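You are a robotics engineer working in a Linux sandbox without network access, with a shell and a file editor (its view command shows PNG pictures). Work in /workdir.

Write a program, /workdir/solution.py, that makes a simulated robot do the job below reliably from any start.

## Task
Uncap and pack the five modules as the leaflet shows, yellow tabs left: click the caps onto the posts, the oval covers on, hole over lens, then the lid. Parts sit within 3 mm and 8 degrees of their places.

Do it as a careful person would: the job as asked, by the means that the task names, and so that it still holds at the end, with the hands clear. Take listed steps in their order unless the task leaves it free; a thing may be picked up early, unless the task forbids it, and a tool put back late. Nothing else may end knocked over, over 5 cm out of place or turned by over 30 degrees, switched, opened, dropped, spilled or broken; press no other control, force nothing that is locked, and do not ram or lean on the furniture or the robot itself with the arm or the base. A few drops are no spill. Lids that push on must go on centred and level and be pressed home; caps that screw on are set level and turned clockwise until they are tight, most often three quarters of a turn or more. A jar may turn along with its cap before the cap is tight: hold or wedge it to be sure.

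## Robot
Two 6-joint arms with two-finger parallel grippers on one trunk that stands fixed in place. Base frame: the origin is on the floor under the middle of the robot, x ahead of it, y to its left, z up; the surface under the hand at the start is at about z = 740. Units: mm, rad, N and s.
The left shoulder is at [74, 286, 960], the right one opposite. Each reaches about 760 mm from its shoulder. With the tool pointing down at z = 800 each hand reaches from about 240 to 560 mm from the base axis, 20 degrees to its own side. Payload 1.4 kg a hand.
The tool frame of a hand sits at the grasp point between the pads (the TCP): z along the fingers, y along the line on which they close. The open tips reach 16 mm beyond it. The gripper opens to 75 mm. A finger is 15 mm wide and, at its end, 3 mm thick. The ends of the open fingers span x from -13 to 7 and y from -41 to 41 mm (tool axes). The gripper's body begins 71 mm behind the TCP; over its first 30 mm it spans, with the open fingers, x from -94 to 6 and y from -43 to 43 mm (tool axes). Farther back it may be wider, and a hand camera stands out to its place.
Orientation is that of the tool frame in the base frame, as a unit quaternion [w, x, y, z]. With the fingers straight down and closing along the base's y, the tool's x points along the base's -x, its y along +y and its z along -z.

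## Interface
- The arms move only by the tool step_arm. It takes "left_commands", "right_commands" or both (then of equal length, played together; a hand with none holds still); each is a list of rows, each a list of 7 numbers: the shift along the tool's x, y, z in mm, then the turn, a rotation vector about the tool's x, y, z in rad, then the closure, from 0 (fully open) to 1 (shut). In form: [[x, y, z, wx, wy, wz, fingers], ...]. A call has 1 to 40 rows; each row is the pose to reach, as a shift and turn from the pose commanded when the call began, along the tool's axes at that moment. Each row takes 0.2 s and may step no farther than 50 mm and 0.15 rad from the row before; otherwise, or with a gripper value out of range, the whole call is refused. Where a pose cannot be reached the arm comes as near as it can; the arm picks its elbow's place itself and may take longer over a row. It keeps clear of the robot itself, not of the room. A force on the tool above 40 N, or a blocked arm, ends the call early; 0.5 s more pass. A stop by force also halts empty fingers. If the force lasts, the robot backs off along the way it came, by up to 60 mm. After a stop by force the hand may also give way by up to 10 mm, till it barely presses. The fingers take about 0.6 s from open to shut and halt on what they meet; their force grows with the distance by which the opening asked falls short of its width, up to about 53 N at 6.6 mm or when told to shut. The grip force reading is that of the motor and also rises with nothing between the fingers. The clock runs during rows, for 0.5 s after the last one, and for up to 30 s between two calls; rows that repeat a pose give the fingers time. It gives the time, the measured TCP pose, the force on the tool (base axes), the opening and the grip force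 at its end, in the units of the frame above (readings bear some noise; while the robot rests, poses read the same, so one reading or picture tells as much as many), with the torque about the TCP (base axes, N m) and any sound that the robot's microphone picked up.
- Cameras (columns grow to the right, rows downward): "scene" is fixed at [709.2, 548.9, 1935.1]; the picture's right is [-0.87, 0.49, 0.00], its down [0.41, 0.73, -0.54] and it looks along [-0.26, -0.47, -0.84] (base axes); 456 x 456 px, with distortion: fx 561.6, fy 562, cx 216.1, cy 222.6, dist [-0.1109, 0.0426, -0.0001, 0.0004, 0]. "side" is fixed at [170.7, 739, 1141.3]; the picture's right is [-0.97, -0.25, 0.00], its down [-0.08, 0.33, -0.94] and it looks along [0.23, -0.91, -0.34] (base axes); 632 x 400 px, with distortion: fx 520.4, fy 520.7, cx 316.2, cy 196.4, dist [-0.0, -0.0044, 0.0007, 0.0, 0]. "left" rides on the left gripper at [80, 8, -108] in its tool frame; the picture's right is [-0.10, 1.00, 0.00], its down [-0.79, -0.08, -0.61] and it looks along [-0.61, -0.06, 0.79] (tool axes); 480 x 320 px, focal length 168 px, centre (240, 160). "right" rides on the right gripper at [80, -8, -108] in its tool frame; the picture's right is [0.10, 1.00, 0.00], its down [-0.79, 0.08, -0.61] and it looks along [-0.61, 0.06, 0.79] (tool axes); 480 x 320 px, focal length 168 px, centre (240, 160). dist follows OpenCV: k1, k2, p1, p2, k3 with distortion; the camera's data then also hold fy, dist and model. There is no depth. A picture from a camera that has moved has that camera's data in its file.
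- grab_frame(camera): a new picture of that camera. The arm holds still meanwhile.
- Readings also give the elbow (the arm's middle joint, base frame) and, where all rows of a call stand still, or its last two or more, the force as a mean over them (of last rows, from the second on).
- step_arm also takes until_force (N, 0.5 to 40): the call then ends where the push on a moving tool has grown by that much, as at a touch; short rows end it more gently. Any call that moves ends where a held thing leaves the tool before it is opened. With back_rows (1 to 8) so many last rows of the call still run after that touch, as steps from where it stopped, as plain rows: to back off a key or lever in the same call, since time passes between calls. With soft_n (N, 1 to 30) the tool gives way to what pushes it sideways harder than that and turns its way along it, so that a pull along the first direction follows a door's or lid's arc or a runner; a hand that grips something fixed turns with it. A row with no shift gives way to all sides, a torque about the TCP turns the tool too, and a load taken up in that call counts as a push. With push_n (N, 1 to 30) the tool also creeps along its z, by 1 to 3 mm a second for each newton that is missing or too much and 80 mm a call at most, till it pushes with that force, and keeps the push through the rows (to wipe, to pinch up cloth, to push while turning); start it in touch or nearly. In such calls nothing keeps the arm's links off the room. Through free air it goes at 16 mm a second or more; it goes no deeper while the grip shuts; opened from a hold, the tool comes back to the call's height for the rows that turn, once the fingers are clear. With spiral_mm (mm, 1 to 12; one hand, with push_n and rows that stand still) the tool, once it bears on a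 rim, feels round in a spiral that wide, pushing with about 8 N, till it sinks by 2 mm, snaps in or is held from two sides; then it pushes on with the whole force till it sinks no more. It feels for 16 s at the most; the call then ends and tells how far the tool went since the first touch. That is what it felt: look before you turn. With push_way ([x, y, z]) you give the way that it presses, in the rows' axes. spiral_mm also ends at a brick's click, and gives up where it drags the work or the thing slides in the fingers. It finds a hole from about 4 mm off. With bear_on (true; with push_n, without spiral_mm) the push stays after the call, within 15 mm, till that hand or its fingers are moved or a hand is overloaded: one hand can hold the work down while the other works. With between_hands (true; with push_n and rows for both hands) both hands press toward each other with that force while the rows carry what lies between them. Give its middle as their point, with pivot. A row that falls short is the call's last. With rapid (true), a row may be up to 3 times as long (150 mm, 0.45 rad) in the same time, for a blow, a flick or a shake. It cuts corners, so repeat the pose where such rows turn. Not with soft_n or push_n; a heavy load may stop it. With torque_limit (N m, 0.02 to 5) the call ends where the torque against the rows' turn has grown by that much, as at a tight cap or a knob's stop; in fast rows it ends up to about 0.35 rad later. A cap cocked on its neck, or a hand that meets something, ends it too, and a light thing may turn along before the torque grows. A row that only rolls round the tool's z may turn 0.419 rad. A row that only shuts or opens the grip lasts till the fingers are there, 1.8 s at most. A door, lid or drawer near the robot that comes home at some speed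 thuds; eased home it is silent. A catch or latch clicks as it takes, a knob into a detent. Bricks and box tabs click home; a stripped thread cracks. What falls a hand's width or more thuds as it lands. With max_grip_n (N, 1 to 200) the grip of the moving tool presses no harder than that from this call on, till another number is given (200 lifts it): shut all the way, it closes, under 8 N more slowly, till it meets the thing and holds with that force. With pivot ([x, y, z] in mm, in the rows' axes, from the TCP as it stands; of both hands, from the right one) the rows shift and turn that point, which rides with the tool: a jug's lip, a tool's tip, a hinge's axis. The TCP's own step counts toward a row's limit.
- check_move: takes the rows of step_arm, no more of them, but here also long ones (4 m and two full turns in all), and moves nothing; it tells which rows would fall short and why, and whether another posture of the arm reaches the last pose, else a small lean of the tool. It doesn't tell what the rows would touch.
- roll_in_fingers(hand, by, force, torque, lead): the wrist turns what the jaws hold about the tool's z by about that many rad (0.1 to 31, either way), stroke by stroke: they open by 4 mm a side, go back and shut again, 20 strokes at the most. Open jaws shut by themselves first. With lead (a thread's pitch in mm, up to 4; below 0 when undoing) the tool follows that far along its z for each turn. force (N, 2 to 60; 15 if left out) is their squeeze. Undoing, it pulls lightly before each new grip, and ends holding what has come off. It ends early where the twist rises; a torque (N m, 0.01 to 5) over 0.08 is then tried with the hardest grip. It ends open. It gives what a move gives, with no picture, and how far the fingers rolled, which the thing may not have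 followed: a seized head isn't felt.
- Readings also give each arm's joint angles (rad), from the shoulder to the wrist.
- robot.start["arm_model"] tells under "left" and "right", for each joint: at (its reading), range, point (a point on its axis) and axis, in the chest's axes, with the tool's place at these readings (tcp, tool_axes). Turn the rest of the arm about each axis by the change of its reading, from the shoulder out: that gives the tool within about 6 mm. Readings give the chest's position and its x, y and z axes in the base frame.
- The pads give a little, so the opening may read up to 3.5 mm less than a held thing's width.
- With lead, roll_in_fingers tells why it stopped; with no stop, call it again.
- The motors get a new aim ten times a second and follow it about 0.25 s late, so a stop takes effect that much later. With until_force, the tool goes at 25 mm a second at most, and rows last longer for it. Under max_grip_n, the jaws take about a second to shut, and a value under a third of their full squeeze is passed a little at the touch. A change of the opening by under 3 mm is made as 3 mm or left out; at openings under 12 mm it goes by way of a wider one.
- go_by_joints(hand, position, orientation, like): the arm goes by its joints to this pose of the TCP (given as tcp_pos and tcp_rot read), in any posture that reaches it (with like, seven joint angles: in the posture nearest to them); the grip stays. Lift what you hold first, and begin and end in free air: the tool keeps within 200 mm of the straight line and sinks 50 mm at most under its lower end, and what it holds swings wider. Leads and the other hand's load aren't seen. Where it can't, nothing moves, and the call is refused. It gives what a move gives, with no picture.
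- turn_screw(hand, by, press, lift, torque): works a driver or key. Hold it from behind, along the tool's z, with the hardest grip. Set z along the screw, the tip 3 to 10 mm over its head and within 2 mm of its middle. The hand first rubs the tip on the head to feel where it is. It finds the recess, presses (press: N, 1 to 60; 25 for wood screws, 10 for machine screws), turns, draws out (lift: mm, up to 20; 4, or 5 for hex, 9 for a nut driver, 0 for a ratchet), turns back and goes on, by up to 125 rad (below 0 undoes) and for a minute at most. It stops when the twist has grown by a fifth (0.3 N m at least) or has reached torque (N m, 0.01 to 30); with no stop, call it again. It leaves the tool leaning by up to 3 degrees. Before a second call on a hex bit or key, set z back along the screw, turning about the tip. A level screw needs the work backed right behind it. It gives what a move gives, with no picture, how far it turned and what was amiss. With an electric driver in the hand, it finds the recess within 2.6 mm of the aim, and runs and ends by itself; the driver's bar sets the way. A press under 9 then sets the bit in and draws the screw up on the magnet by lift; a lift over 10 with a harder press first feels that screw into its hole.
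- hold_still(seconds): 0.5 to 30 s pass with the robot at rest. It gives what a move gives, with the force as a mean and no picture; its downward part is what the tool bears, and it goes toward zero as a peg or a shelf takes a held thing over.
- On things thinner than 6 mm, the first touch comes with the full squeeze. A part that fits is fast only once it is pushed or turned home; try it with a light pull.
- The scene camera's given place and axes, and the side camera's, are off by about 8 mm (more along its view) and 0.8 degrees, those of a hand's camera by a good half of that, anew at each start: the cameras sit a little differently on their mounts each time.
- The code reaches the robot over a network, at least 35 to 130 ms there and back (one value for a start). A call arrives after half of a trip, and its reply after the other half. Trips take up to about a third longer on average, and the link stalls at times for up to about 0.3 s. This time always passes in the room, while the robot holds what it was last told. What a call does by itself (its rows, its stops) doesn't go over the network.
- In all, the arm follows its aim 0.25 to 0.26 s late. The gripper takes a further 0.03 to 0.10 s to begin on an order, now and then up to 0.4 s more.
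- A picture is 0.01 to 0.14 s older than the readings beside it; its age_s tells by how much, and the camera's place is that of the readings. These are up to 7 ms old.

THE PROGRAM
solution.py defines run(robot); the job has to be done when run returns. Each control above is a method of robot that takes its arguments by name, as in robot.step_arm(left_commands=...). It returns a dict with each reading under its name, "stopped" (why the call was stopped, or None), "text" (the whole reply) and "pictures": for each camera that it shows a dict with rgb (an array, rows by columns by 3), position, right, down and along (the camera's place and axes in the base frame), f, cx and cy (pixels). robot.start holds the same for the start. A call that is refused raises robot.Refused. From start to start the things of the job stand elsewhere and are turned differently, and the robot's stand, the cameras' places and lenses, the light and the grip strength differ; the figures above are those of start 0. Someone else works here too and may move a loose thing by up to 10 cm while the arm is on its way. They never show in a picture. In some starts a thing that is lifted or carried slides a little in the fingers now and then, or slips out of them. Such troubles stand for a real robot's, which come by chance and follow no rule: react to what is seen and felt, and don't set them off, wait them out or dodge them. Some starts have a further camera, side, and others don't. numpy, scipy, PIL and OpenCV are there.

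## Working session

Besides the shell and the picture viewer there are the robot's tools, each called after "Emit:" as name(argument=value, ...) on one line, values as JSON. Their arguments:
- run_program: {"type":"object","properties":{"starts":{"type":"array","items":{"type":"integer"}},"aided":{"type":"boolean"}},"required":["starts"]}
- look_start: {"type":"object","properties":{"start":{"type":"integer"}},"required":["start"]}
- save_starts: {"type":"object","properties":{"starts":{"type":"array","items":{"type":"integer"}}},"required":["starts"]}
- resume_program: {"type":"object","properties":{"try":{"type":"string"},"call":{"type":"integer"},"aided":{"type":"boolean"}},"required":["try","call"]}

Start 0 reads:
time_s: 0.0
left_tcp_pos: [271.4, 47.7, 984.6]
left_tcp_rot: [0.012, 0.009, 1.0, -0.002]
left_force: [0.5, -0.6, 0.5]
left_wrist_torque: [-0.02, 0.01, 0.0]
left_gripper_width: 75.0
left_finger_force: 0.1
left_joint angles: [0.787, 0.319, 0.0, 1.431, 1.37, 1.585, 0.77]
left_elbow: [132.0, 227.0, 1211.0]
right_tcp_pos: [322.6, -227.4, 954.9]
right_tcp_rot: [0.002, -0.004, 1.0, 0.005]
right_force: [-0.3, 0.4, 1.1]
right_wrist_torque: [-0.02, 0.0, 0.01]
right_gripper_width: 75.0
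right_finger_force: 0.0
right_joint angles: [0.229, 0.164, 0.0, 1.747, 1.225, 1.562, 0.222]
right_elbow: [121.0, -286.1, 1220.0]
chest position: [0.1, -0.1, 960.1]
chest axes: [[1.0, -0.0002, 0.0], [0.0002, 1.0, 0.0], [0.0, 0.0, 1.0]]
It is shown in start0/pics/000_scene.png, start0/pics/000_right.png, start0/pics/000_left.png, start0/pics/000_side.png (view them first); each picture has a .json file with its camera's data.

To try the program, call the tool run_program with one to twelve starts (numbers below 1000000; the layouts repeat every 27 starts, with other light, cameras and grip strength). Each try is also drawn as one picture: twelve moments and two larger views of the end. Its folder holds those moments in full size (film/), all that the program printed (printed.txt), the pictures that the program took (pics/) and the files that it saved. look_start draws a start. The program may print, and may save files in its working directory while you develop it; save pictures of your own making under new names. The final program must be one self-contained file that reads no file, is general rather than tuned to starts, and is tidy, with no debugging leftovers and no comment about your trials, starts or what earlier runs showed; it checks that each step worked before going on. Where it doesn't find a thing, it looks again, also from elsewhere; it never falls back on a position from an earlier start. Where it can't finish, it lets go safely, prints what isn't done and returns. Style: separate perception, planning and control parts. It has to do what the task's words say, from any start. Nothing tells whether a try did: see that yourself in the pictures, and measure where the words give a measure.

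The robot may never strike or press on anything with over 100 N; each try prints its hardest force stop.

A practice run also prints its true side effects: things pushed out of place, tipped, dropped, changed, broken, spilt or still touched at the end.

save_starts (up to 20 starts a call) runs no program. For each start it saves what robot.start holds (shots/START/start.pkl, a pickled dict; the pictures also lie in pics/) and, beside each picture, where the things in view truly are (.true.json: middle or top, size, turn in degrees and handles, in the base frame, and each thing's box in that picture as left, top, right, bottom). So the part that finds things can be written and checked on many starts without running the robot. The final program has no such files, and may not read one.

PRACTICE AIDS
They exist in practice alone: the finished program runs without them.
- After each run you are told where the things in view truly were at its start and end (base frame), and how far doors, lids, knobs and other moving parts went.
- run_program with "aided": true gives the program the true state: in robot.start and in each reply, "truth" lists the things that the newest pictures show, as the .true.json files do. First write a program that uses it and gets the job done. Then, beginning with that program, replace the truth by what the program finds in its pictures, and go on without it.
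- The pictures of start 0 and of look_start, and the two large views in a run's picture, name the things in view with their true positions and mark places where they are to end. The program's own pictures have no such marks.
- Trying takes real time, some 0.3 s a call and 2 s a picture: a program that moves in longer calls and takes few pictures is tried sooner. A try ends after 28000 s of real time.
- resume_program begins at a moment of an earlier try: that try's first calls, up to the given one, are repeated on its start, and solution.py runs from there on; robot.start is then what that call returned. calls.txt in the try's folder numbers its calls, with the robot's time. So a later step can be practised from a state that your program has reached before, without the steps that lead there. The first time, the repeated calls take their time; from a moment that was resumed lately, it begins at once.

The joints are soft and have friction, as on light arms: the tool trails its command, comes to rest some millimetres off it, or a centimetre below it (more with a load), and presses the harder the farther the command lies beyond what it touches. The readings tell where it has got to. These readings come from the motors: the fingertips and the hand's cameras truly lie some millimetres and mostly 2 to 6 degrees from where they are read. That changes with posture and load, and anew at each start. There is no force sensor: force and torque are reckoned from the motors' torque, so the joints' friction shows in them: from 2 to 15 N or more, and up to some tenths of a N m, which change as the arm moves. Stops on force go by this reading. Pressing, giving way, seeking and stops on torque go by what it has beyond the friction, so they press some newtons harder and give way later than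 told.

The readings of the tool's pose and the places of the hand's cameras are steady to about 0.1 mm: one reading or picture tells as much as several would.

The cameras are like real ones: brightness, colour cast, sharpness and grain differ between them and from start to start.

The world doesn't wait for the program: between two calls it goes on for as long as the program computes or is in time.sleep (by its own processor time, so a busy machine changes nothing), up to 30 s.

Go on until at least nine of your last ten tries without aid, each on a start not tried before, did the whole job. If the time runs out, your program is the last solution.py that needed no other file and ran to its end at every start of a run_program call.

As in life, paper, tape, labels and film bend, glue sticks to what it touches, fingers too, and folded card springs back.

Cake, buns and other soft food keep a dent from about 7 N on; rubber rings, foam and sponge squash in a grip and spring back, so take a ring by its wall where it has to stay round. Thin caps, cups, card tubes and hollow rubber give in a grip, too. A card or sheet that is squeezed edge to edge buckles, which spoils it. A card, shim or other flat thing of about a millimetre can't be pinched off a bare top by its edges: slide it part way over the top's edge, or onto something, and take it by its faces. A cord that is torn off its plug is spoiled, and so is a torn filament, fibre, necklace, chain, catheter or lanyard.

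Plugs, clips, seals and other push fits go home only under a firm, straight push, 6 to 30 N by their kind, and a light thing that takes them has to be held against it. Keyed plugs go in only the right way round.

```bash
cd /workdir; ls -laR . | head -50; cat start0/pics/*.json; nproc; free -g; python3 -V
```

```text
.:
total 16
drwxr-xr-x  4 agent agent 4096 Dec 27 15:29 .
drwxr-xr-x 22 root  root  4096 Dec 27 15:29 ..
drwxr-xr-x  2 agent agent 4096 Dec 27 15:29 pics
drwxr-xr-x  3 agent agent 4096 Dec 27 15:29 start0

./pics:
total 8
drwxr-xr-x 2 agent agent 4096 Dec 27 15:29 .
drwxr-xr-x 4 agent agent 4096 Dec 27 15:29 ..

./start0:
total 12
drwxr-xr-x 3 agent agent 4096 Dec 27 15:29 .
drwxr-xr-x 4 agent agent 4096 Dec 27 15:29 ..
drwxr-xr-x 2 agent agent 4096 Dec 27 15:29 pics

./start0/pics:
total 1184
drwxr-xr-x 2 agent agent   4096 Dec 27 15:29 .
drwxr-xr-x 3 agent agent   4096 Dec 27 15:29 ..
-rw-r--r-- 1 agent agent    193 Jan  1  1970 000_left.json
-rw-r--r-- 1 agent agent 243253 Jan  1  1970 000_left.png
-rw-r--r-- 1 agent agent    197 Jan  1  1970 000_right.json
-rw-r--r-- 1 agent agent 254153 Jan  1  1970 000_right.png
-rw-r--r-- 1 agent agent    275 Jan  1  1970 000_scene.json
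-rw-r--r-- 1 agent agent 301105 Jan  1  1970 000_scene.png
-rw-r--r-- 1 agent agent    269 Jan  1  1970 000_side.json
-rw-r--r-- 1 agent agent 380674 Jan  1  1970 000_side.png
{"position": [189.1, 57.4, 1090.8], "right": [0.1152, 0.9934, -0.003], "down": [0.7705, -0.0874, 0.6314], "along": [0.627, -0.075, -0.7755], "f": 168.0, "cx": 240.0, "cy": 160.0, "age_s": 0.04}{"position": [242.8, -235.9, 1061.8], "right": [-0.1051, 0.9944, 0.0086], "down": [0.7845, 0.0777, 0.6153], "along": [0.6112, 0.0714, -0.7883], "f": 168.0, "cx": 240.0, "cy": 160.0, "age_s": 0.031}{"position": [709.2, 548.9, 1935.1], "right": [-0.8728, 0.4881, 0.0], "down": [0.4103, 0.7338, -0.5415], "along": [-0.2643, -0.4726, -0.8407], "f": 561.6, "cx": 216.1, "cy": 222.6, "fy": 562.0, "dist": [-0.1109, 0.0426, -0.0001, 0.0004, 0], "model": "radial", "age_s": 0.025}{"position": [170.7, 739.0, 1141.3], "right": [-0.9691, -0.2469, 0.0], "down": [-0.0836, 0.3281, -0.941], "along": [0.2323, -0.9118, -0.3385], "f": 520.4, "cx": 316.2, "cy": 196.4, "fy": 520.7, "dist": [-0.0, -0.0044, 0.0007, 0.0, 0], "model": "radial", "age_s": 0.025}2
               total        used        free      shared  buff/cache   available
Mem:               3           0           3           0           0           3
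Swap:              0           0           0
Python 3.13.15
```

View /workdir/start0/pics/000_scene.png

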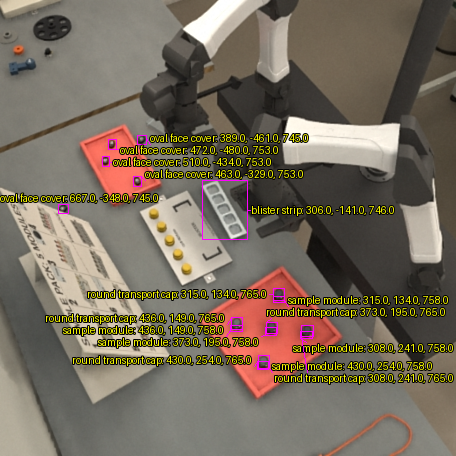

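View /workdir/start0/pics/000_right.png

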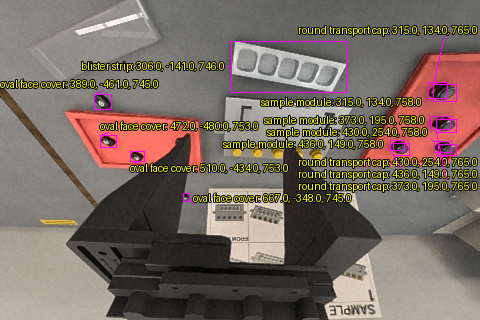

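View /workdir/start0/pics/000_left.png

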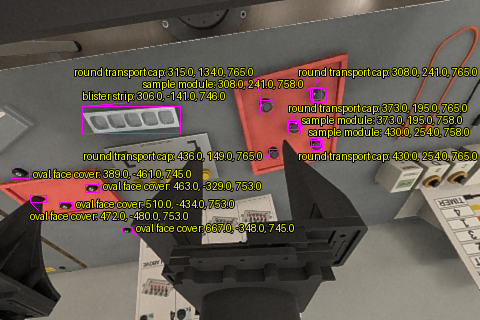

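View /workdir/start0/pics/000_side.png

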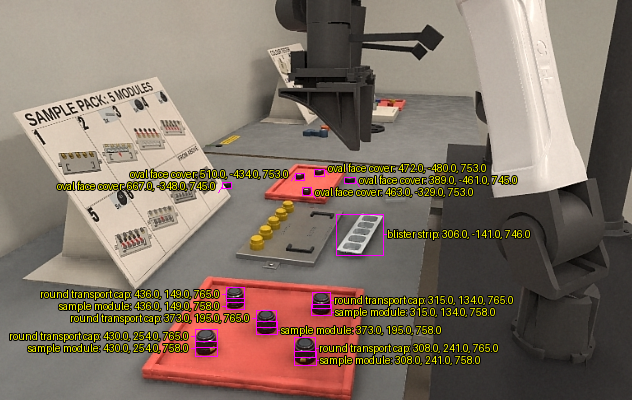

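Emit:
save_starts(starts=[0,1,2,3,4,5,6,7,8,9,10,11,12,13,14,15,16,17,18,19])

```text
shots/0: start.pkl, pics/000_scene.true.json, pics/000_right.true.json, pics/000_left.true.json, pics/000_side.true.json
shots/1: start.pkl, pics/000_scene.true.json, pics/000_right.true.json, pics/000_left.true.json, pics/000_side.true.json
shots/2: start.pkl, pics/000_scene.true.json, pics/000_right.true.json, pics/000_left.true.json, pics/000_side.true.json
shots/3: start.pkl, pics/000_scene.true.json, pics/000_right.true.json, pics/000_left.true.json, pics/000_side.true.json
shots/4: start.pkl, pics/000_scene.true.json, pics/000_right.true.json, pics/000_left.true.json, pics/000_side.true.json
shots/5: start.pkl, pics/000_scene.true.json, pics/000_right.true.json, pics/000_left.true.json, pics/000_side.true.json
shots/6: start.pkl, pics/000_scene.true.json, pics/000_right.true.json, pics/000_left.true.json, pics/000_side.true.json
shots/7: start.pkl, pics/000_scene.true.json, pics/000_right.true.json, pics/000_left.true.json, pics/000_side.true.json
shots/8: start.pkl, pics/000_scene.true.json, pics/000_right.true.json, pics/000_left.true.json, pics/000_side.true.json
shots/9: start.pkl, pics/000_scene.true.json, pics/000_right.true.json, pics/000_left.true.json, pics/000_side.true.json
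shots/10: start.pkl, pics/000_scene.true.json, pics/000_right.true.json, pics/000_left.true.json, pics/000_side.true.json
shots/11: start.pkl, pics/000_scene.true.json, pics/000_right.true.json, pics/000_left.true.json, pics/000_side.true.json
shots/12: start.pkl, pics/000_scene.true.json, pics/000_right.true.json, pics/000_left.true.json, pics/000_side.true.json
shots/13: start.pkl, pics/000_scene.true.json, pics/000_right.true.json, pics/000_left.true.json, pics/000_side.true.json
shots/14: start.pkl, pics/000_scene.true.json, pics/000_right.true.json, pics/000_left.true.json, pics/000_side.true.json
shots/15: start.pkl, pics/000_scene.true.json, pics/000_right.true.json, pics/000_left.true.json, pics/000_side.true.json
shots/16: start.pkl, pics/000_scene.true.json, pics/000_right.true.json, pics/000_left.true.json, pics/000_side.true.json
shots/17: start.pkl, pics/000_scene.true.json, pics/000_right.true.json, pics/000_left.true.json, pics/000_side.true.json
shots/18: start.pkl, pics/000_scene.true.json, pics/000_right.true.json, pics/000_left.true.json, pics/000_side.true.json
shots/19: start.pkl, pics/000_scene.true.json, pics/000_right.true.json, pics/000_left.true.json, pics/000_side.true.json
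```

Emit:
save_starts(starts=[20,21,22,23,24,25,26])

```text
shots/20: start.pkl, pics/000_scene.true.json, pics/000_right.true.json, pics/000_left.true.json, pics/000_side.true.json
shots/21: start.pkl, pics/000_scene.true.json, pics/000_right.true.json, pics/000_left.true.json, pics/000_side.true.json
shots/22: start.pkl, pics/000_scene.true.json, pics/000_right.true.json, pics/000_left.true.json, pics/000_side.true.json
shots/23: start.pkl, pics/000_scene.true.json, pics/000_right.true.json, pics/000_left.true.json, pics/000_side.true.json
shots/24: start.pkl, pics/000_scene.true.json, pics/000_right.true.json, pics/000_left.true.json, pics/000_side.true.json
shots/25: start.pkl, pics/000_scene.true.json, pics/000_right.true.json, pics/000_left.true.json, pics/000_side.true.json
shots/26: start.pkl, pics/000_scene.true.json, pics/000_right.true.json, pics/000_left.true.json, pics/000_side.true.json
```

```bash
cd /workdir; ls shots/0 shots/0/pics; for f in shots/0/pics/*.true.json; do echo $f; cat $f; echo; done; python3 -c "
import pickle
d=pickle.load(open('shots/0/start.pkl','rb'))
for k,v in d.items():
    if k=='pictures':
        for c,p in v.items(): print(c,{a:(b.shape if hasattr(b,'shape') else b) for a,b in p.items()})
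    else: print(k,v)
"
```

```text
shots/0:
pics
start.pkl

shots/0/pics:
000_left.json
000_left.png
000_left.true.json
000_right.json
000_right.png
000_right.true.json
000_scene.json
000_scene.png
000_scene.true.json
000_side.json
000_side.png
000_side.true.json
shots/0/pics/000_left.true.json
{"time_s": 0.0, "things": [{"name": "blister strip", "centre": [306.0, -141.0, 746.0], "size": [179.0, 44.0, 12.0], "yaw": -94.0, "tilt": 0, "foot_top_z": [740.0, 751.0], "box": [82, 106, 180, 133]}, {"name": "sample module", "centre": [430.0, 254.0, 758.0], "size": [25.0, 25.0, 20.0], "yaw": -49.0, "tilt": 0, "foot_top_z": [748.0, 768.0], "box": [309, 138, 320, 146]}, {"name": "sample module", "centre": [436.0, 149.0, 758.0], "size": [25.0, 25.0, 20.0], "yaw": -144.0, "tilt": 0, "foot_top_z": [748.0, 768.0]}, {"name": "sample module", "centre": [373.0, 195.0, 758.0], "size": [25.0, 25.0, 20.0], "yaw": 26.0, "tilt": 0, "foot_top_z": [748.0, 768.0], "box": [287, 120, 298, 129]}, {"name": "sample module", "centre": [308.0, 241.0, 758.0], "size": [25.0, 25.0, 20.0], "yaw": -104.0, "tilt": 0, "foot_top_z": [748.0, 768.0], "box": [310, 87, 321, 99]}, {"name": "sample module", "centre": [315.0, 134.0, 758.0], "size": [25.0, 25.0, 20.0], "yaw": 76.0, "tilt": 0, "foot_top_z": [748.0, 768.0]}, {"name": "round transport cap", "centre": [430.0, 254.0, 765.0], "size": [24.0, 24.0, 11.0], "yaw": -49.0, "tilt": 0, "foot_top_z": [759.0, 770.0], "box": [311, 140, 322, 150]}, {"name": "oval face cover", "centre": [667.0, -348.0, 745.0], "size": [18.0, 24.0, 10.0], "yaw": 122.0, "tilt": 0, "foot_top_z": [740.0, 750.0], "box": [122, 227, 132, 233]}, {"name": "round transport cap", "centre": [436.0, 149.0, 765.0], "size": [24.0, 24.0, 11.0], "yaw": -144.0, "tilt": 0, "foot_top_z": [759.0, 770.0], "box":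 [269, 149, 279, 159]}, {"name": "oval face cover", "centre": [463.0, -329.0, 753.0], "size": [18.0, 24.0, 10.0], "yaw": 175.0, "tilt": 0, "foot_top_z": [748.0, 758.0], "box": [85, 184, 99, 192]}, {"name": "round transport cap", "centre": [373.0, 195.0, 765.0], "size": [24.0, 24.0, 11.0], "yaw": 26.0, "tilt": 0, "foot_top_z": [759.0, 770.0], "box": [288, 122, 300, 133]}, {"name": "oval face cover", "centre": [510.0, -434.0, 753.0], "size": [18.0, 24.0, 10.0], "yaw": 150.0, "tilt": 0, "foot_top_z": [748.0, 758.0], "box": [59, 202, 72, 209]}, {"name": "round transport cap", "centre": [308.0, 241.0, 765.0], "size": [24.0, 24.0, 11.0], "yaw": -104.0, "tilt": 0, "foot_top_z": [759.0, 770.0], "box": [312, 88, 326, 102]}, {"name": "oval face cover", "centre": [389.0, -461.0, 745.0], "size": [18.0, 24.0, 10.0], "yaw": 115.0, "tilt": 0, "foot_top_z": [740.0, 750.0], "box": [11, 167, 29, 178]}, {"name": "round transport cap", "centre": [315.0, 134.0, 765.0], "size": [24.0, 24.0, 11.0], "yaw": 76.0, "tilt": 0, "foot_top_z": [759.0, 770.0], "box": [260, 100, 273, 113]}, {"name": "oval face cover", "centre": [472.0, -480.0, 753.0], "size": [18.0, 24.0, 10.0], "yaw": -41.0, "tilt": 0, "foot_top_z": [748.0, 758.0], "box": [30, 195, 46, 202]}]}
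shots/0/pics/000_right.true.json
{"time_s": 0.0, "things": [{"name": "blister strip", "centre": [306.0, -141.0, 746.0], "size": [179.0, 44.0, 12.0], "yaw": -94.0, "tilt": 0, "foot_top_z": [740.0, 751.0], "box": [231, 41, 346, 92]}, {"name": "sample module", "centre": [430.0, 254.0, 758.0], "size": [25.0, 25.0, 20.0], "yaw": -49.0, "tilt": 0, "foot_top_z": [748.0, 768.0], "box": [434, 141, 451, 152]}, {"name": "sample module", "centre": [436.0, 149.0, 758.0], "size": [25.0, 25.0, 20.0], "yaw": -144.0, "tilt": 0, "foot_top_z": [748.0, 768.0], "box": [390, 140, 404, 150]}, {"name": "sample module", "centre": [373.0, 195.0, 758.0], "size": [25.0, 25.0, 20.0], "yaw": 26.0, "tilt": 0, "foot_top_z": [748.0, 768.0], "box": [431, 116, 450, 129]}, {"name": "sample module", "centre": [308.0, 241.0, 758.0], "size": [25.0, 25.0, 20.0], "yaw": -104.0, "tilt": 0, "foot_top_z": [748.0, 768.0]}, {"name": "sample module", "centre": [315.0, 134.0, 758.0], "size": [25.0, 25.0, 20.0], "yaw": 76.0, "tilt": 0, "foot_top_z": [748.0, 768.0], "box": [428, 82, 447, 98]}, {"name": "round transport cap", "centre": [430.0, 254.0, 765.0], "size": [24.0, 24.0, 11.0], "yaw": -49.0, "tilt": 0, "foot_top_z": [759.0, 770.0], "box": [438, 144, 456, 155]}, {"name": "oval face cover", "centre": [667.0, -348.0, 745.0], "size": [18.0, 24.0, 10.0], "yaw": 122.0, "tilt": 0, "foot_top_z": [740.0, 750.0], "box": [183, 193, 189, 201]}, {"name": "round transport cap", "centre": [436.0, 149.0, 765.0], "size": [24.0, 24.0, 11.0], "yaw": -144.0, "tilt": 0, "foot_top_z": [759.0, 770.0], "box": [393, 143, 409, 155]}, {"name": "oval face cover", "centre": [463.0, -329.0, 753.0], "size": [18.0, 24.0, 10.0], "yaw": 175.0, "tilt": 0, "foot_top_z": [748.0, 758.0]}, {"name": "round transport cap", "centre": [373.0, 195.0, 765.0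], "size": [24.0, 24.0, 11.0], "yaw": 26.0, "tilt": 0, "foot_top_z": [759.0, 770.0], "box": [436, 119, 456, 132]}, {"name": "oval face cover", "centre": [510.0, -434.0, 753.0], "size": [18.0, 24.0, 10.0], "yaw": 150.0, "tilt": 0, "foot_top_z": [748.0, 758.0], "box": [130, 151, 144, 161]}, {"name": "round transport cap", "centre": [308.0, 241.0, 765.0], "size": [24.0, 24.0, 11.0], "yaw": -104.0, "tilt": 0, "foot_top_z": [759.0, 770.0]}, {"name": "oval face cover", "centre": [389.0, -461.0, 745.0], "size": [18.0, 24.0, 10.0], "yaw": 115.0, "tilt": 0, "foot_top_z": [740.0, 750.0], "box": [94, 94, 111, 109]}, {"name": "round transport cap", "centre": [315.0, 134.0, 765.0], "size": [24.0, 24.0, 11.0], "yaw": 76.0, "tilt": 0, "foot_top_z": [759.0, 770.0], "box": [433, 84, 456, 101]}, {"name": "oval face cover", "centre": [472.0, -480.0, 753.0], "size": [18.0, 24.0, 10.0], "yaw": -41.0, "tilt": 0, "foot_top_z": [748.0, 758.0], "box": [100, 135, 116, 147]}]}
shots/0/pics/000_scene.true.json
{"time_s": 0.0, "things": [{"name": "blister strip", "centre": [306.0, -141.0, 746.0], "size": [179.0, 44.0, 12.0], "yaw": -94.0, "tilt": 0, "foot_top_z": [740.0, 751.0], "box": [202, 180, 247, 239]}, {"name": "sample module", "centre": [430.0, 254.0, 758.0], "size": [25.0, 25.0, 20.0], "yaw": -49.0, "tilt": 0, "foot_top_z": [748.0, 768.0], "box": [257, 361, 268, 369]}, {"name": "sample module", "centre": [436.0, 149.0, 758.0], "size": [25.0, 25.0, 20.0], "yaw": -144.0, "tilt": 0, "foot_top_z": [748.0, 768.0], "box": [230, 325, 242, 331]}, {"name": "sample module", "centre": [373.0, 195.0, 758.0], "size": [25.0, 25.0, 20.0], "yaw": 26.0, "tilt": 0, "foot_top_z": [748.0, 768.0], "box": [265, 327, 276, 335]}, {"name": "sample module", "centre": [308.0, 241.0, 758.0], "size": [25.0, 25.0, 20.0],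 "yaw": -104.0, "tilt": 0, "foot_top_z": [748.0, 768.0], "box": [300, 331, 312, 338]}, {"name": "sample module", "centre": [315.0, 134.0, 758.0], "size": [25.0, 25.0, 20.0], "yaw": 76.0, "tilt": 0, "foot_top_z": [748.0, 768.0], "box": [273, 296, 284, 302]}, {"name": "round transport cap", "centre": [430.0, 254.0, 765.0], "size": [24.0, 24.0, 11.0], "yaw": -49.0, "tilt": 0, "foot_top_z": [759.0, 770.0], "box": [258, 355, 269, 368]}, {"name": "oval face cover", "centre": [667.0, -348.0, 745.0], "size": [18.0, 24.0, 10.0], "yaw": 122.0, "tilt": 0, "foot_top_z": [740.0, 750.0], "box": [58, 204, 68, 213]}, {"name": "round transport cap", "centre": [436.0, 149.0, 765.0], "size": [24.0, 24.0, 11.0], "yaw": -144.0, "tilt": 0, "foot_top_z": [759.0, 770.0], "box": [231, 317, 242, 329]}, {"name": "oval face cover", "centre": [463.0, -329.0, 753.0], "size": [18.0, 24.0, 10.0], "yaw": 175.0, "tilt": 0, "foot_top_z": [748.0, 758.0], "box": [133, 176, 141, 186]}, {"name": "round transport cap", "centre": [373.0, 195.0, 765.0], "size": [24.0, 24.0, 11.0], "yaw": 26.0, "tilt": 0, "foot_top_z": [759.0, 770.0], "box": [266, 322, 277, 333]}, {"name": "oval face cover", "centre": [510.0, -434.0, 753.0], "size": [18.0, 24.0, 10.0], "yaw": 150.0, "tilt": 0, "foot_top_z": [748.0, 758.0], "box": [102, 156, 109, 166]}, {"name": "round transport cap", "centre": [308.0, 241.0, 765.0], "size": [24.0, 24.0, 11.0], "yaw": -104.0, "tilt": 0, "foot_top_z": [759.0, 770.0], "box": [301, 325, 313, 336]}, {"name": "oval face cover", "centre": [389.0, -461.0, 745.0], "size": [18.0, 24.0, 10.0], "yaw": 115.0, "tilt": 0, "foot_top_z": [740.0, 750.0], "box": [137, 135, 146, 144]}, {"name": "round transport cap", "centre": [315.0, 134.0, 765.0], "size": [24.0, 24.0, 11.0], "yaw": 76.0, "tilt": 0, "foot_top_z": [759.0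, 770.0], "box": [273, 288, 284, 300]}, {"name": "oval face cover", "centre": [472.0, -480.0, 753.0], "size": [18.0, 24.0, 10.0], "yaw": -41.0, "tilt": 0, "foot_top_z": [748.0, 758.0], "box": [108, 139, 116, 149]}]}
shots/0/pics/000_side.true.json
{"time_s": 0.0, "things": [{"name": "blister strip", "centre": [306.0, -141.0, 746.0], "size": [179.0, 44.0, 12.0], "yaw": -94.0, "tilt": 0, "foot_top_z": [740.0, 751.0], "box": [336, 214, 383, 255]}, {"name": "sample module", "centre": [430.0, 254.0, 758.0], "size": [25.0, 25.0, 20.0], "yaw": -49.0, "tilt": 0, "foot_top_z": [748.0, 768.0], "box": [195, 341, 217, 356]}, {"name": "sample module", "centre": [436.0, 149.0, 758.0], "size": [25.0, 25.0, 20.0], "yaw": -144.0, "tilt": 0, "foot_top_z": [748.0, 768.0], "box": [226, 298, 244, 309]}, {"name": "sample module", "centre": [373.0, 195.0, 758.0], "size": [25.0, 25.0, 20.0], "yaw": 26.0, "tilt": 0, "foot_top_z": [748.0, 768.0], "box": [256, 321, 277, 334]}, {"name": "sample module", "centre": [308.0, 241.0, 758.0], "size": [25.0, 25.0, 20.0], "yaw": -104.0, "tilt": 0, "foot_top_z": [748.0, 768.0], "box": [294, 351, 316, 365]}, {"name": "sample module", "centre": [315.0, 134.0, 758.0], "size": [25.0, 25.0, 20.0], "yaw": 76.0, "tilt": 0, "foot_top_z": [748.0, 768.0], "box": [311, 304, 331, 315]}, {"name": "round transport cap", "centre": [430.0, 254.0, 765.0], "size": [24.0, 24.0, 11.0], "yaw": -49.0, "tilt": 0, "foot_top_z": [759.0, 770.0], "box": [195, 329, 217, 347]}, {"name": "oval face cover", "centre": [667.0, -348.0, 745.0], "size": [18.0, 24.0, 10.0], "yaw": 122.0, "tilt": 0, "foot_top_z": [740.0, 750.0], "box": [222, 182, 231, 188]}, {"name": "round transport cap", "centre": [436.0, 149.0, 765.0], "size": [24.0, 24.0, 11.0], "yaw": -144.0, "tilt": 0, "foot_top_z": [759.0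, 770.0], "box": [226, 287, 244, 302]}, {"name": "oval face cover", "centre": [463.0, -329.0, 753.0], "size": [18.0, 24.0, 10.0], "yaw": 175.0, "tilt": 0, "foot_top_z": [748.0, 758.0], "box": [302, 187, 311, 195]}, {"name": "round transport cap", "centre": [373.0, 195.0, 765.0], "size": [24.0, 24.0, 11.0], "yaw": 26.0, "tilt": 0, "foot_top_z": [759.0, 770.0], "box": [256, 310, 276, 327]}, {"name": "oval face cover", "centre": [510.0, -434.0, 753.0], "size": [18.0, 24.0, 10.0], "yaw": 150.0, "tilt": 0, "foot_top_z": [748.0, 758.0], "box": [295, 173, 304, 180]}, {"name": "round transport cap", "centre": [308.0, 241.0, 765.0], "size": [24.0, 24.0, 11.0], "yaw": -104.0, "tilt": 0, "foot_top_z": [759.0, 770.0], "box": [294, 337, 315, 357]}, {"name": "oval face cover", "centre": [389.0, -461.0, 745.0], "size": [18.0, 24.0, 10.0], "yaw": 115.0, "tilt": 0, "foot_top_z": [740.0, 750.0], "box": [344, 177, 355, 183]}, {"name": "round transport cap", "centre": [315.0, 134.0, 765.0], "size": [24.0, 24.0, 11.0], "yaw": 76.0, "tilt": 0, "foot_top_z": [759.0, 770.0], "box": [312, 292, 330, 308]}, {"name": "oval face cover", "centre": [472.0, -480.0, 753.0], "size": [18.0, 24.0, 10.0], "yaw": -41.0, "tilt": 0, "foot_top_z": [748.0, 758.0], "box": [314, 169, 324, 176]}]}
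stopped None
text time_s: 0.0
left_tcp_pos: [271.4, 47.7, 984.6]
left_tcp_rot: [0.012, 0.009, 1.0, -0.002]
left_force: [0.5, -0.6, 0.5]
left_wrist_torque: [-0.02, 0.01, 0.0]
left_gripper_width: 75.0
left_finger_force: 0.1
left_joint angles: [0.787, 0.319, 0.0, 1.431, 1.37, 1.585, 0.77]
left_elbow: [132.0, 227.0, 1211.0]
right_tcp_pos: [322.6, -227.4, 954.9]
right_tcp_rot: [0.002, -0.004, 1.0, 0.005]
right_force: [-0.3, 0.4, 1.1]
right_wrist_torque: [-0.02, 0.0, 0.01]
right_gripper_width: 75.0
right_finger_force: 0.0
right_joint angles: [0.229, 0.164, 0.0, 1.747, 1.225, 1.562, 0.222]
right_elbow: [121.0, -286.1, 1220.0]
chest position: [0.1, -0.1, 960.1]
chest axes: [[1.0, -0.0002, 0.0], [0.0002, 1.0, 0.0], [0.0, 0.0, 1.0]]
time_s 0.0
left_tcp_pos [271.4, 47.7, 984.6]
left_tcp_rot [0.012, 0.009, 1.0, -0.002]
left_force [0.5, -0.6, 0.5]
left_wrist_torque [-0.02, 0.01, 0.0]
left_gripper_width 75.0
left_finger_force 0.1
left_joint angles [0.787, 0.319, 0.0, 1.431, 1.37, 1.585, 0.77]
left_elbow [132.0, 227.0, 1211.0]
right_tcp_pos [322.6, -227.4, 954.9]
right_tcp_rot [0.002, -0.004, 1.0, 0.005]
right_force [-0.3, 0.4, 1.1]
right_wrist_torque [-0.02, 0.0, 0.01]
right_gripper_width 75.0
right_finger_force 0.0
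right_joint angles [0.229, 0.164, 0.0, 1.747, 1.225, 1.562, 0.222]
right_elbow [121.0, -286.1, 1220.0]
chest position [0.1, -0.1, 960.1]
chest axes [[1.0, -0.0002, 0.0], [0.0002, 1.0, 0.0], [0.0, 0.0, 1.0]]
scene {'position': (3,), 'right': (3,), 'down': (3,), 'along': (3,), 'f': 561.6, 'cx': 216.1, 'cy': 222.6, 'fy': 562.0, 'dist': (5,), 'model': 'radial', 'age_s': 0.025, 'rgb': (456, 456, 3)}
right {'position': (3,), 'right': (3,), 'down': (3,), 'along': (3,), 'f': 168.0, 'cx': 240.0, 'cy': 160.0, 'age_s': 0.031, 'rgb': (320, 480, 3)}
left {'position': (3,), 'right': (3,), 'down': (3,), 'along': (3,), 'f': 168.0, 'cx': 240.0, 'cy': 160.0, 'age_s': 0.04, 'rgb': (320, 480, 3)}
side {'position': (3,), 'right': (3,), 'down': (3,), 'along': (3,), 'f': 520.4, 'cx': 316.2, 'cy': 196.4, 'fy': 520.7, 'dist': (5,), 'model': 'radial', 'age_s': 0.025, 'rgb': (400, 632, 3)}
arm_model {'left': {'at': [0.78732, 0.31852, 0.0, 1.43204, 1.37096, 1.58546, 0.76969], 'range': [[-2.58309, 3.01942], [-1.53589, 2.05949], [0.0, 0.0], [0.03491, 3.05433], [-1.53589, 1.53589], [0.03491, 3.10669], [-2.05949, 2.05949]], 'point': [[60.0, 300.0, -40.9], [74.1, 285.8, 0.0], [74.1, 285.8, 0.0], [132.4, 227.2, 250.7], [310.1, 48.8, 265.9], [339.1, 19.8, 192.8], [312.1, 47.7, 156.7]], 'axis': [[0.0, 0.0, -1.0], [0.7085, 0.7057, 0.0], [0.0, 0.0, 0.0], [0.7085, 0.7057, 0.0], [0.7085, 0.7057, 0.0], [0.7056, -0.7084, 0.0202], [-0.0247, 0.0039, 0.9997]], 'slides': [False, False, False, False, False, False, False], 'tcp': [271.3, 47.9, 24.6], 'tool_axes': [[-0.9995, 0.0174, -0.0247], [0.0175, 0.9998, -0.0035], [0.0247, -0.0039, -0.9997]]}, 'right': {'at': [0.22899, 0.16406, 0.0, 1.74725, 1.22452, 1.56137, 0.22113], 'range': [[-2.58309, 3.01942], [-1.53589, 2.05949], [0.0, 0.0], [0.03491, 3.05433], [-1.53589, 1.53589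], [0.03491, 3.10669], [-2.05949, 2.05949]], 'point': [[60.0, -300.0, -40.9], [79.5, -295.4, 0.0], [79.5, -295.4, 0.0], [121.4, -285.7, 260.5], [365.9, -228.7, 235.2], [404.8, -219.6, 161.4], [366.4, -228.2, 125.9]], 'axis': [[0.0, 0.0, 1.0], [-0.227, 0.9739, 0.0], [0.0, 0.0, 0.0], [-0.227, 0.9739, 0.0], [-0.227, 0.9739, 0.0], [-0.9739, -0.227, -0.0058], [0.0036, 0.0105, -0.9999]], 'slides': [False, False, False, False, False, False, False], 'tcp': [322.9, -227.2, -5.2], 'tool_axes': [[-1.0, -0.0078, -0.0036], [-0.0079, 0.9999, 0.0105], [0.0036, 0.0105, -0.9999]]}}
```

```bash
cd /workdir; mkdir -p v; cat > up.py <<'E'
import sys,cv2
# up.py in out scale [x0 y0 x1 y1]
im=cv2.imread(sys.argv[1]); s=float(sys.argv[3])
if len(sys.argv)>4:
    x0,y0,x1,y1=map(int,sys.argv[4:8]); im=im[y0:y1,x0:x1]
cv2.imwrite(sys.argv[2],cv2.resize(im,None,fx=s,fy=s,interpolation=cv2.INTER_CUBIC))
E
python3 up.py shots/0/pics/000_scene.png v/a.png 3; python3 up.py shots/0/pics/000_side.png v/b.png 4 0 60 400 400;  python3 up.py shots/0/pics/000_right.png v/c.png 3
```

```text
(no output)
```

View /workdir/v/a.png

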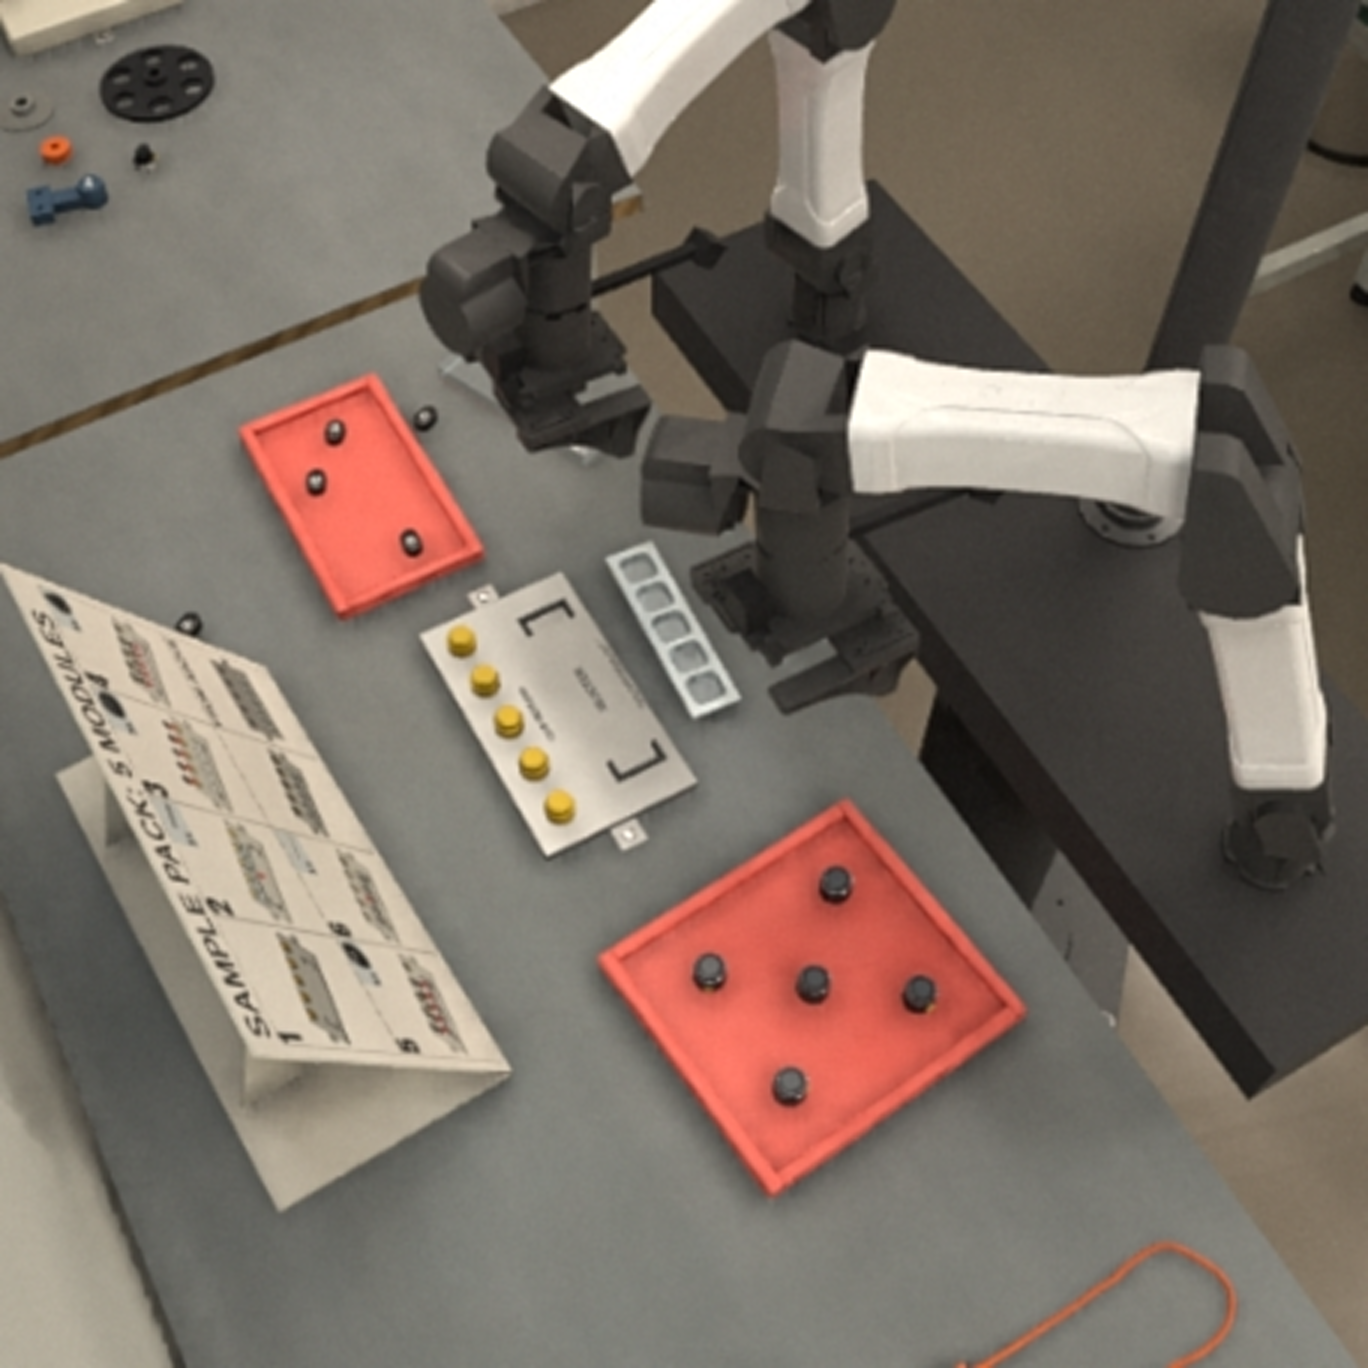

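View /workdir/v/b.png

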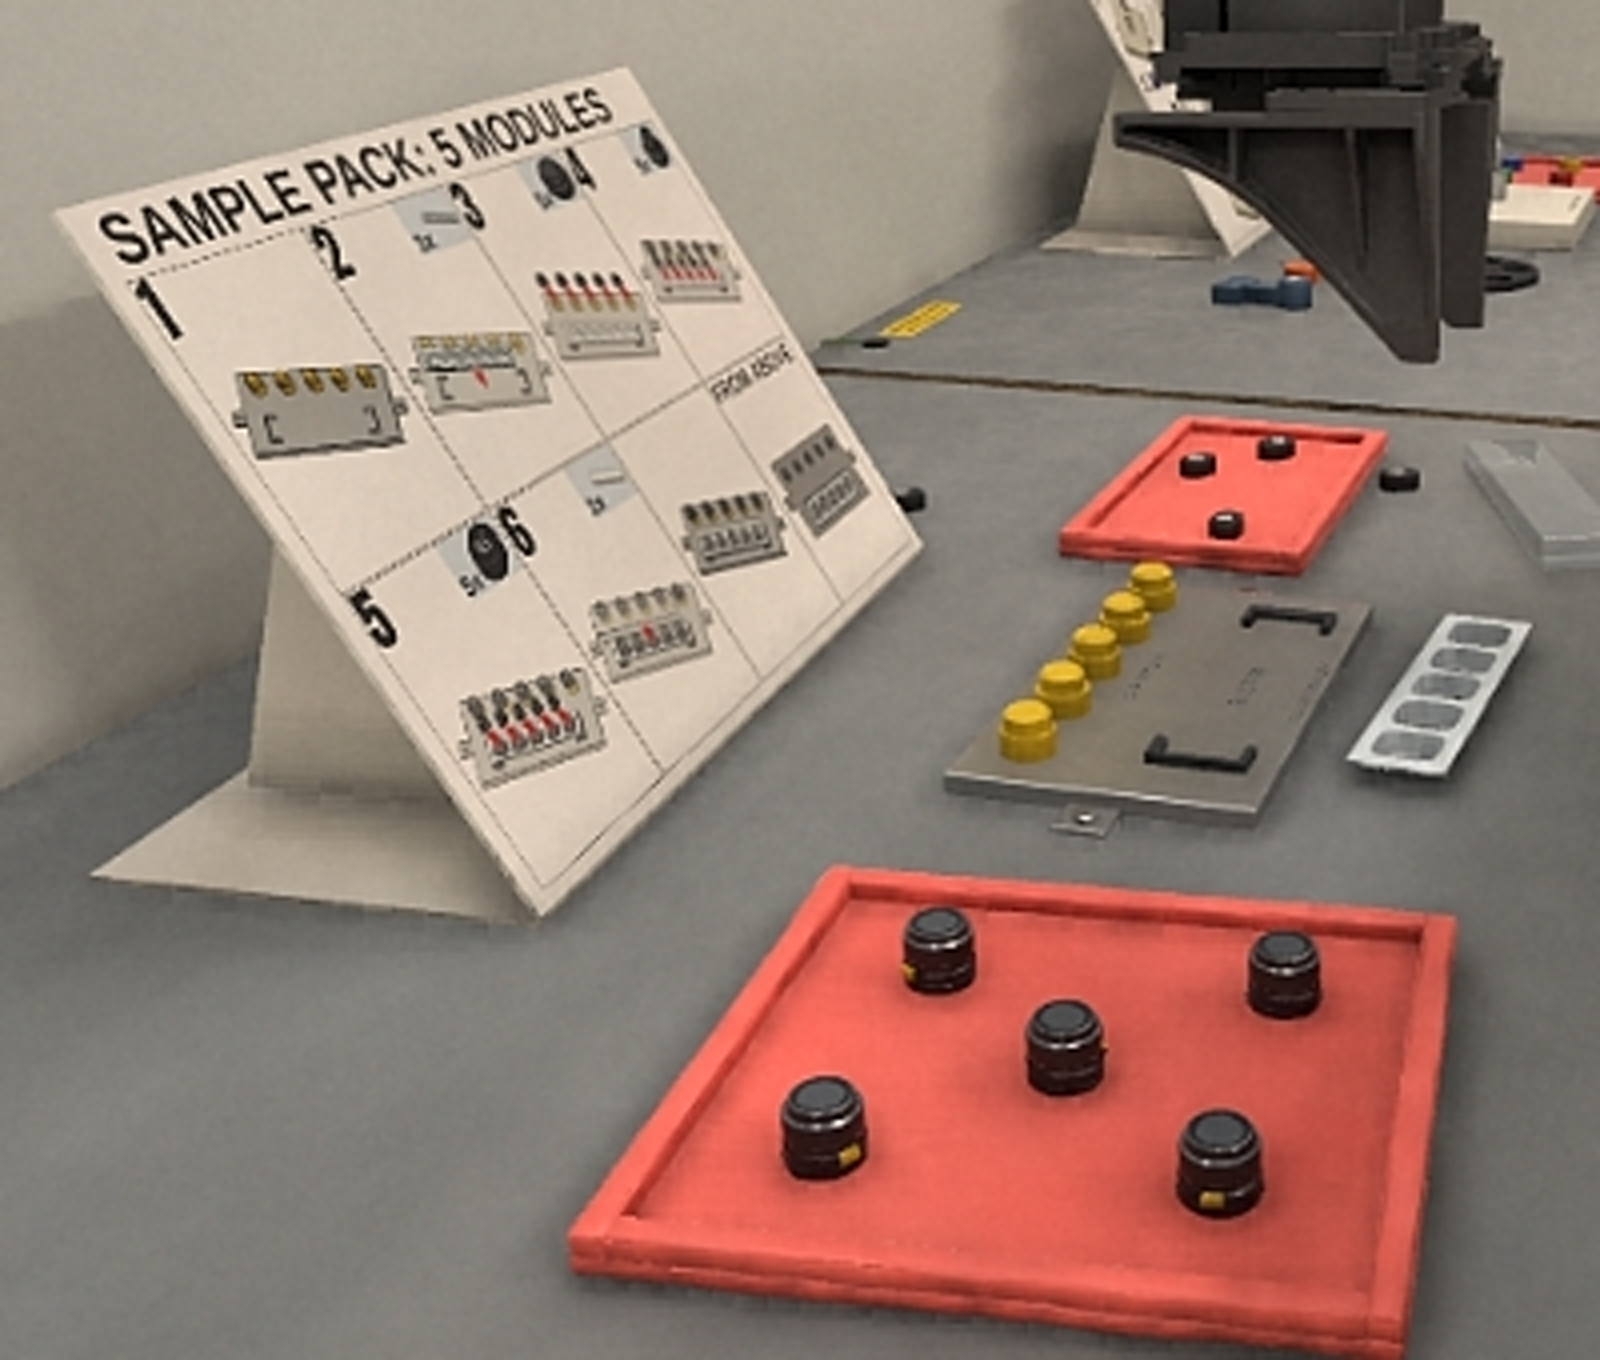

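View /workdir/v/c.png

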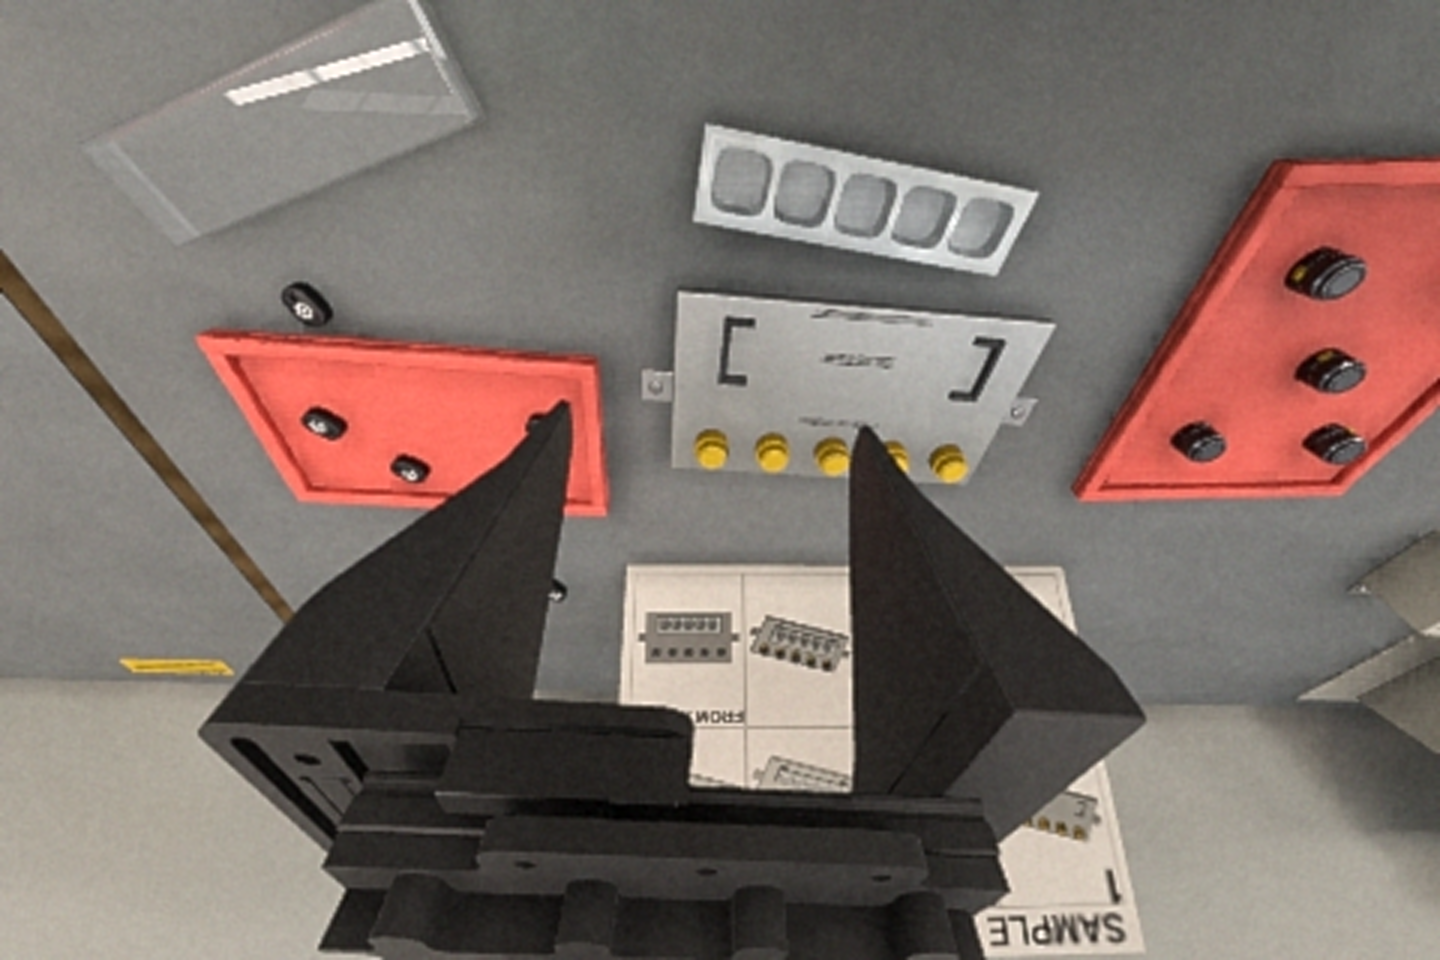

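```bash
cd /workdir; cat > mont.py <<'E'
import sys,cv2,numpy as np
def mont(ims,cols,out=None,labels=None):
    h=max(i.shape[0] for i in ims); w=max(i.shape[1] for i in ims)
    rows=(len(ims)+cols-1)//cols
    M=np.zeros((rows*h,cols*w,3),np.uint8)
    for k,i in enumerate(ims):
        if i.ndim==2: i=cv2.cvtColor(i,cv2.COLOR_GRAY2BGR)
        r,c=divmod(k,cols); M[r*h:r*h+i.shape[0],c*w:c*w+i.shape[1]]=i
        if labels: cv2.putText(M,str(labels[k]),(c*w+4,r*h+16),0,0.55,(0,255,255),2)
    if out: cv2.imwrite(out,M)
    return M
E
python3 -c "
from mont import *
for j in range(3):
    r=range(9*j,9*j+9)
    mont([cv2.imread(f'shots/{i}/pics/000_scene.png') for i in r],3,f'v/m{j}.png',list(r))
"; ls shots/*/pics/000_side.png | wc -l
```

```text
27
```

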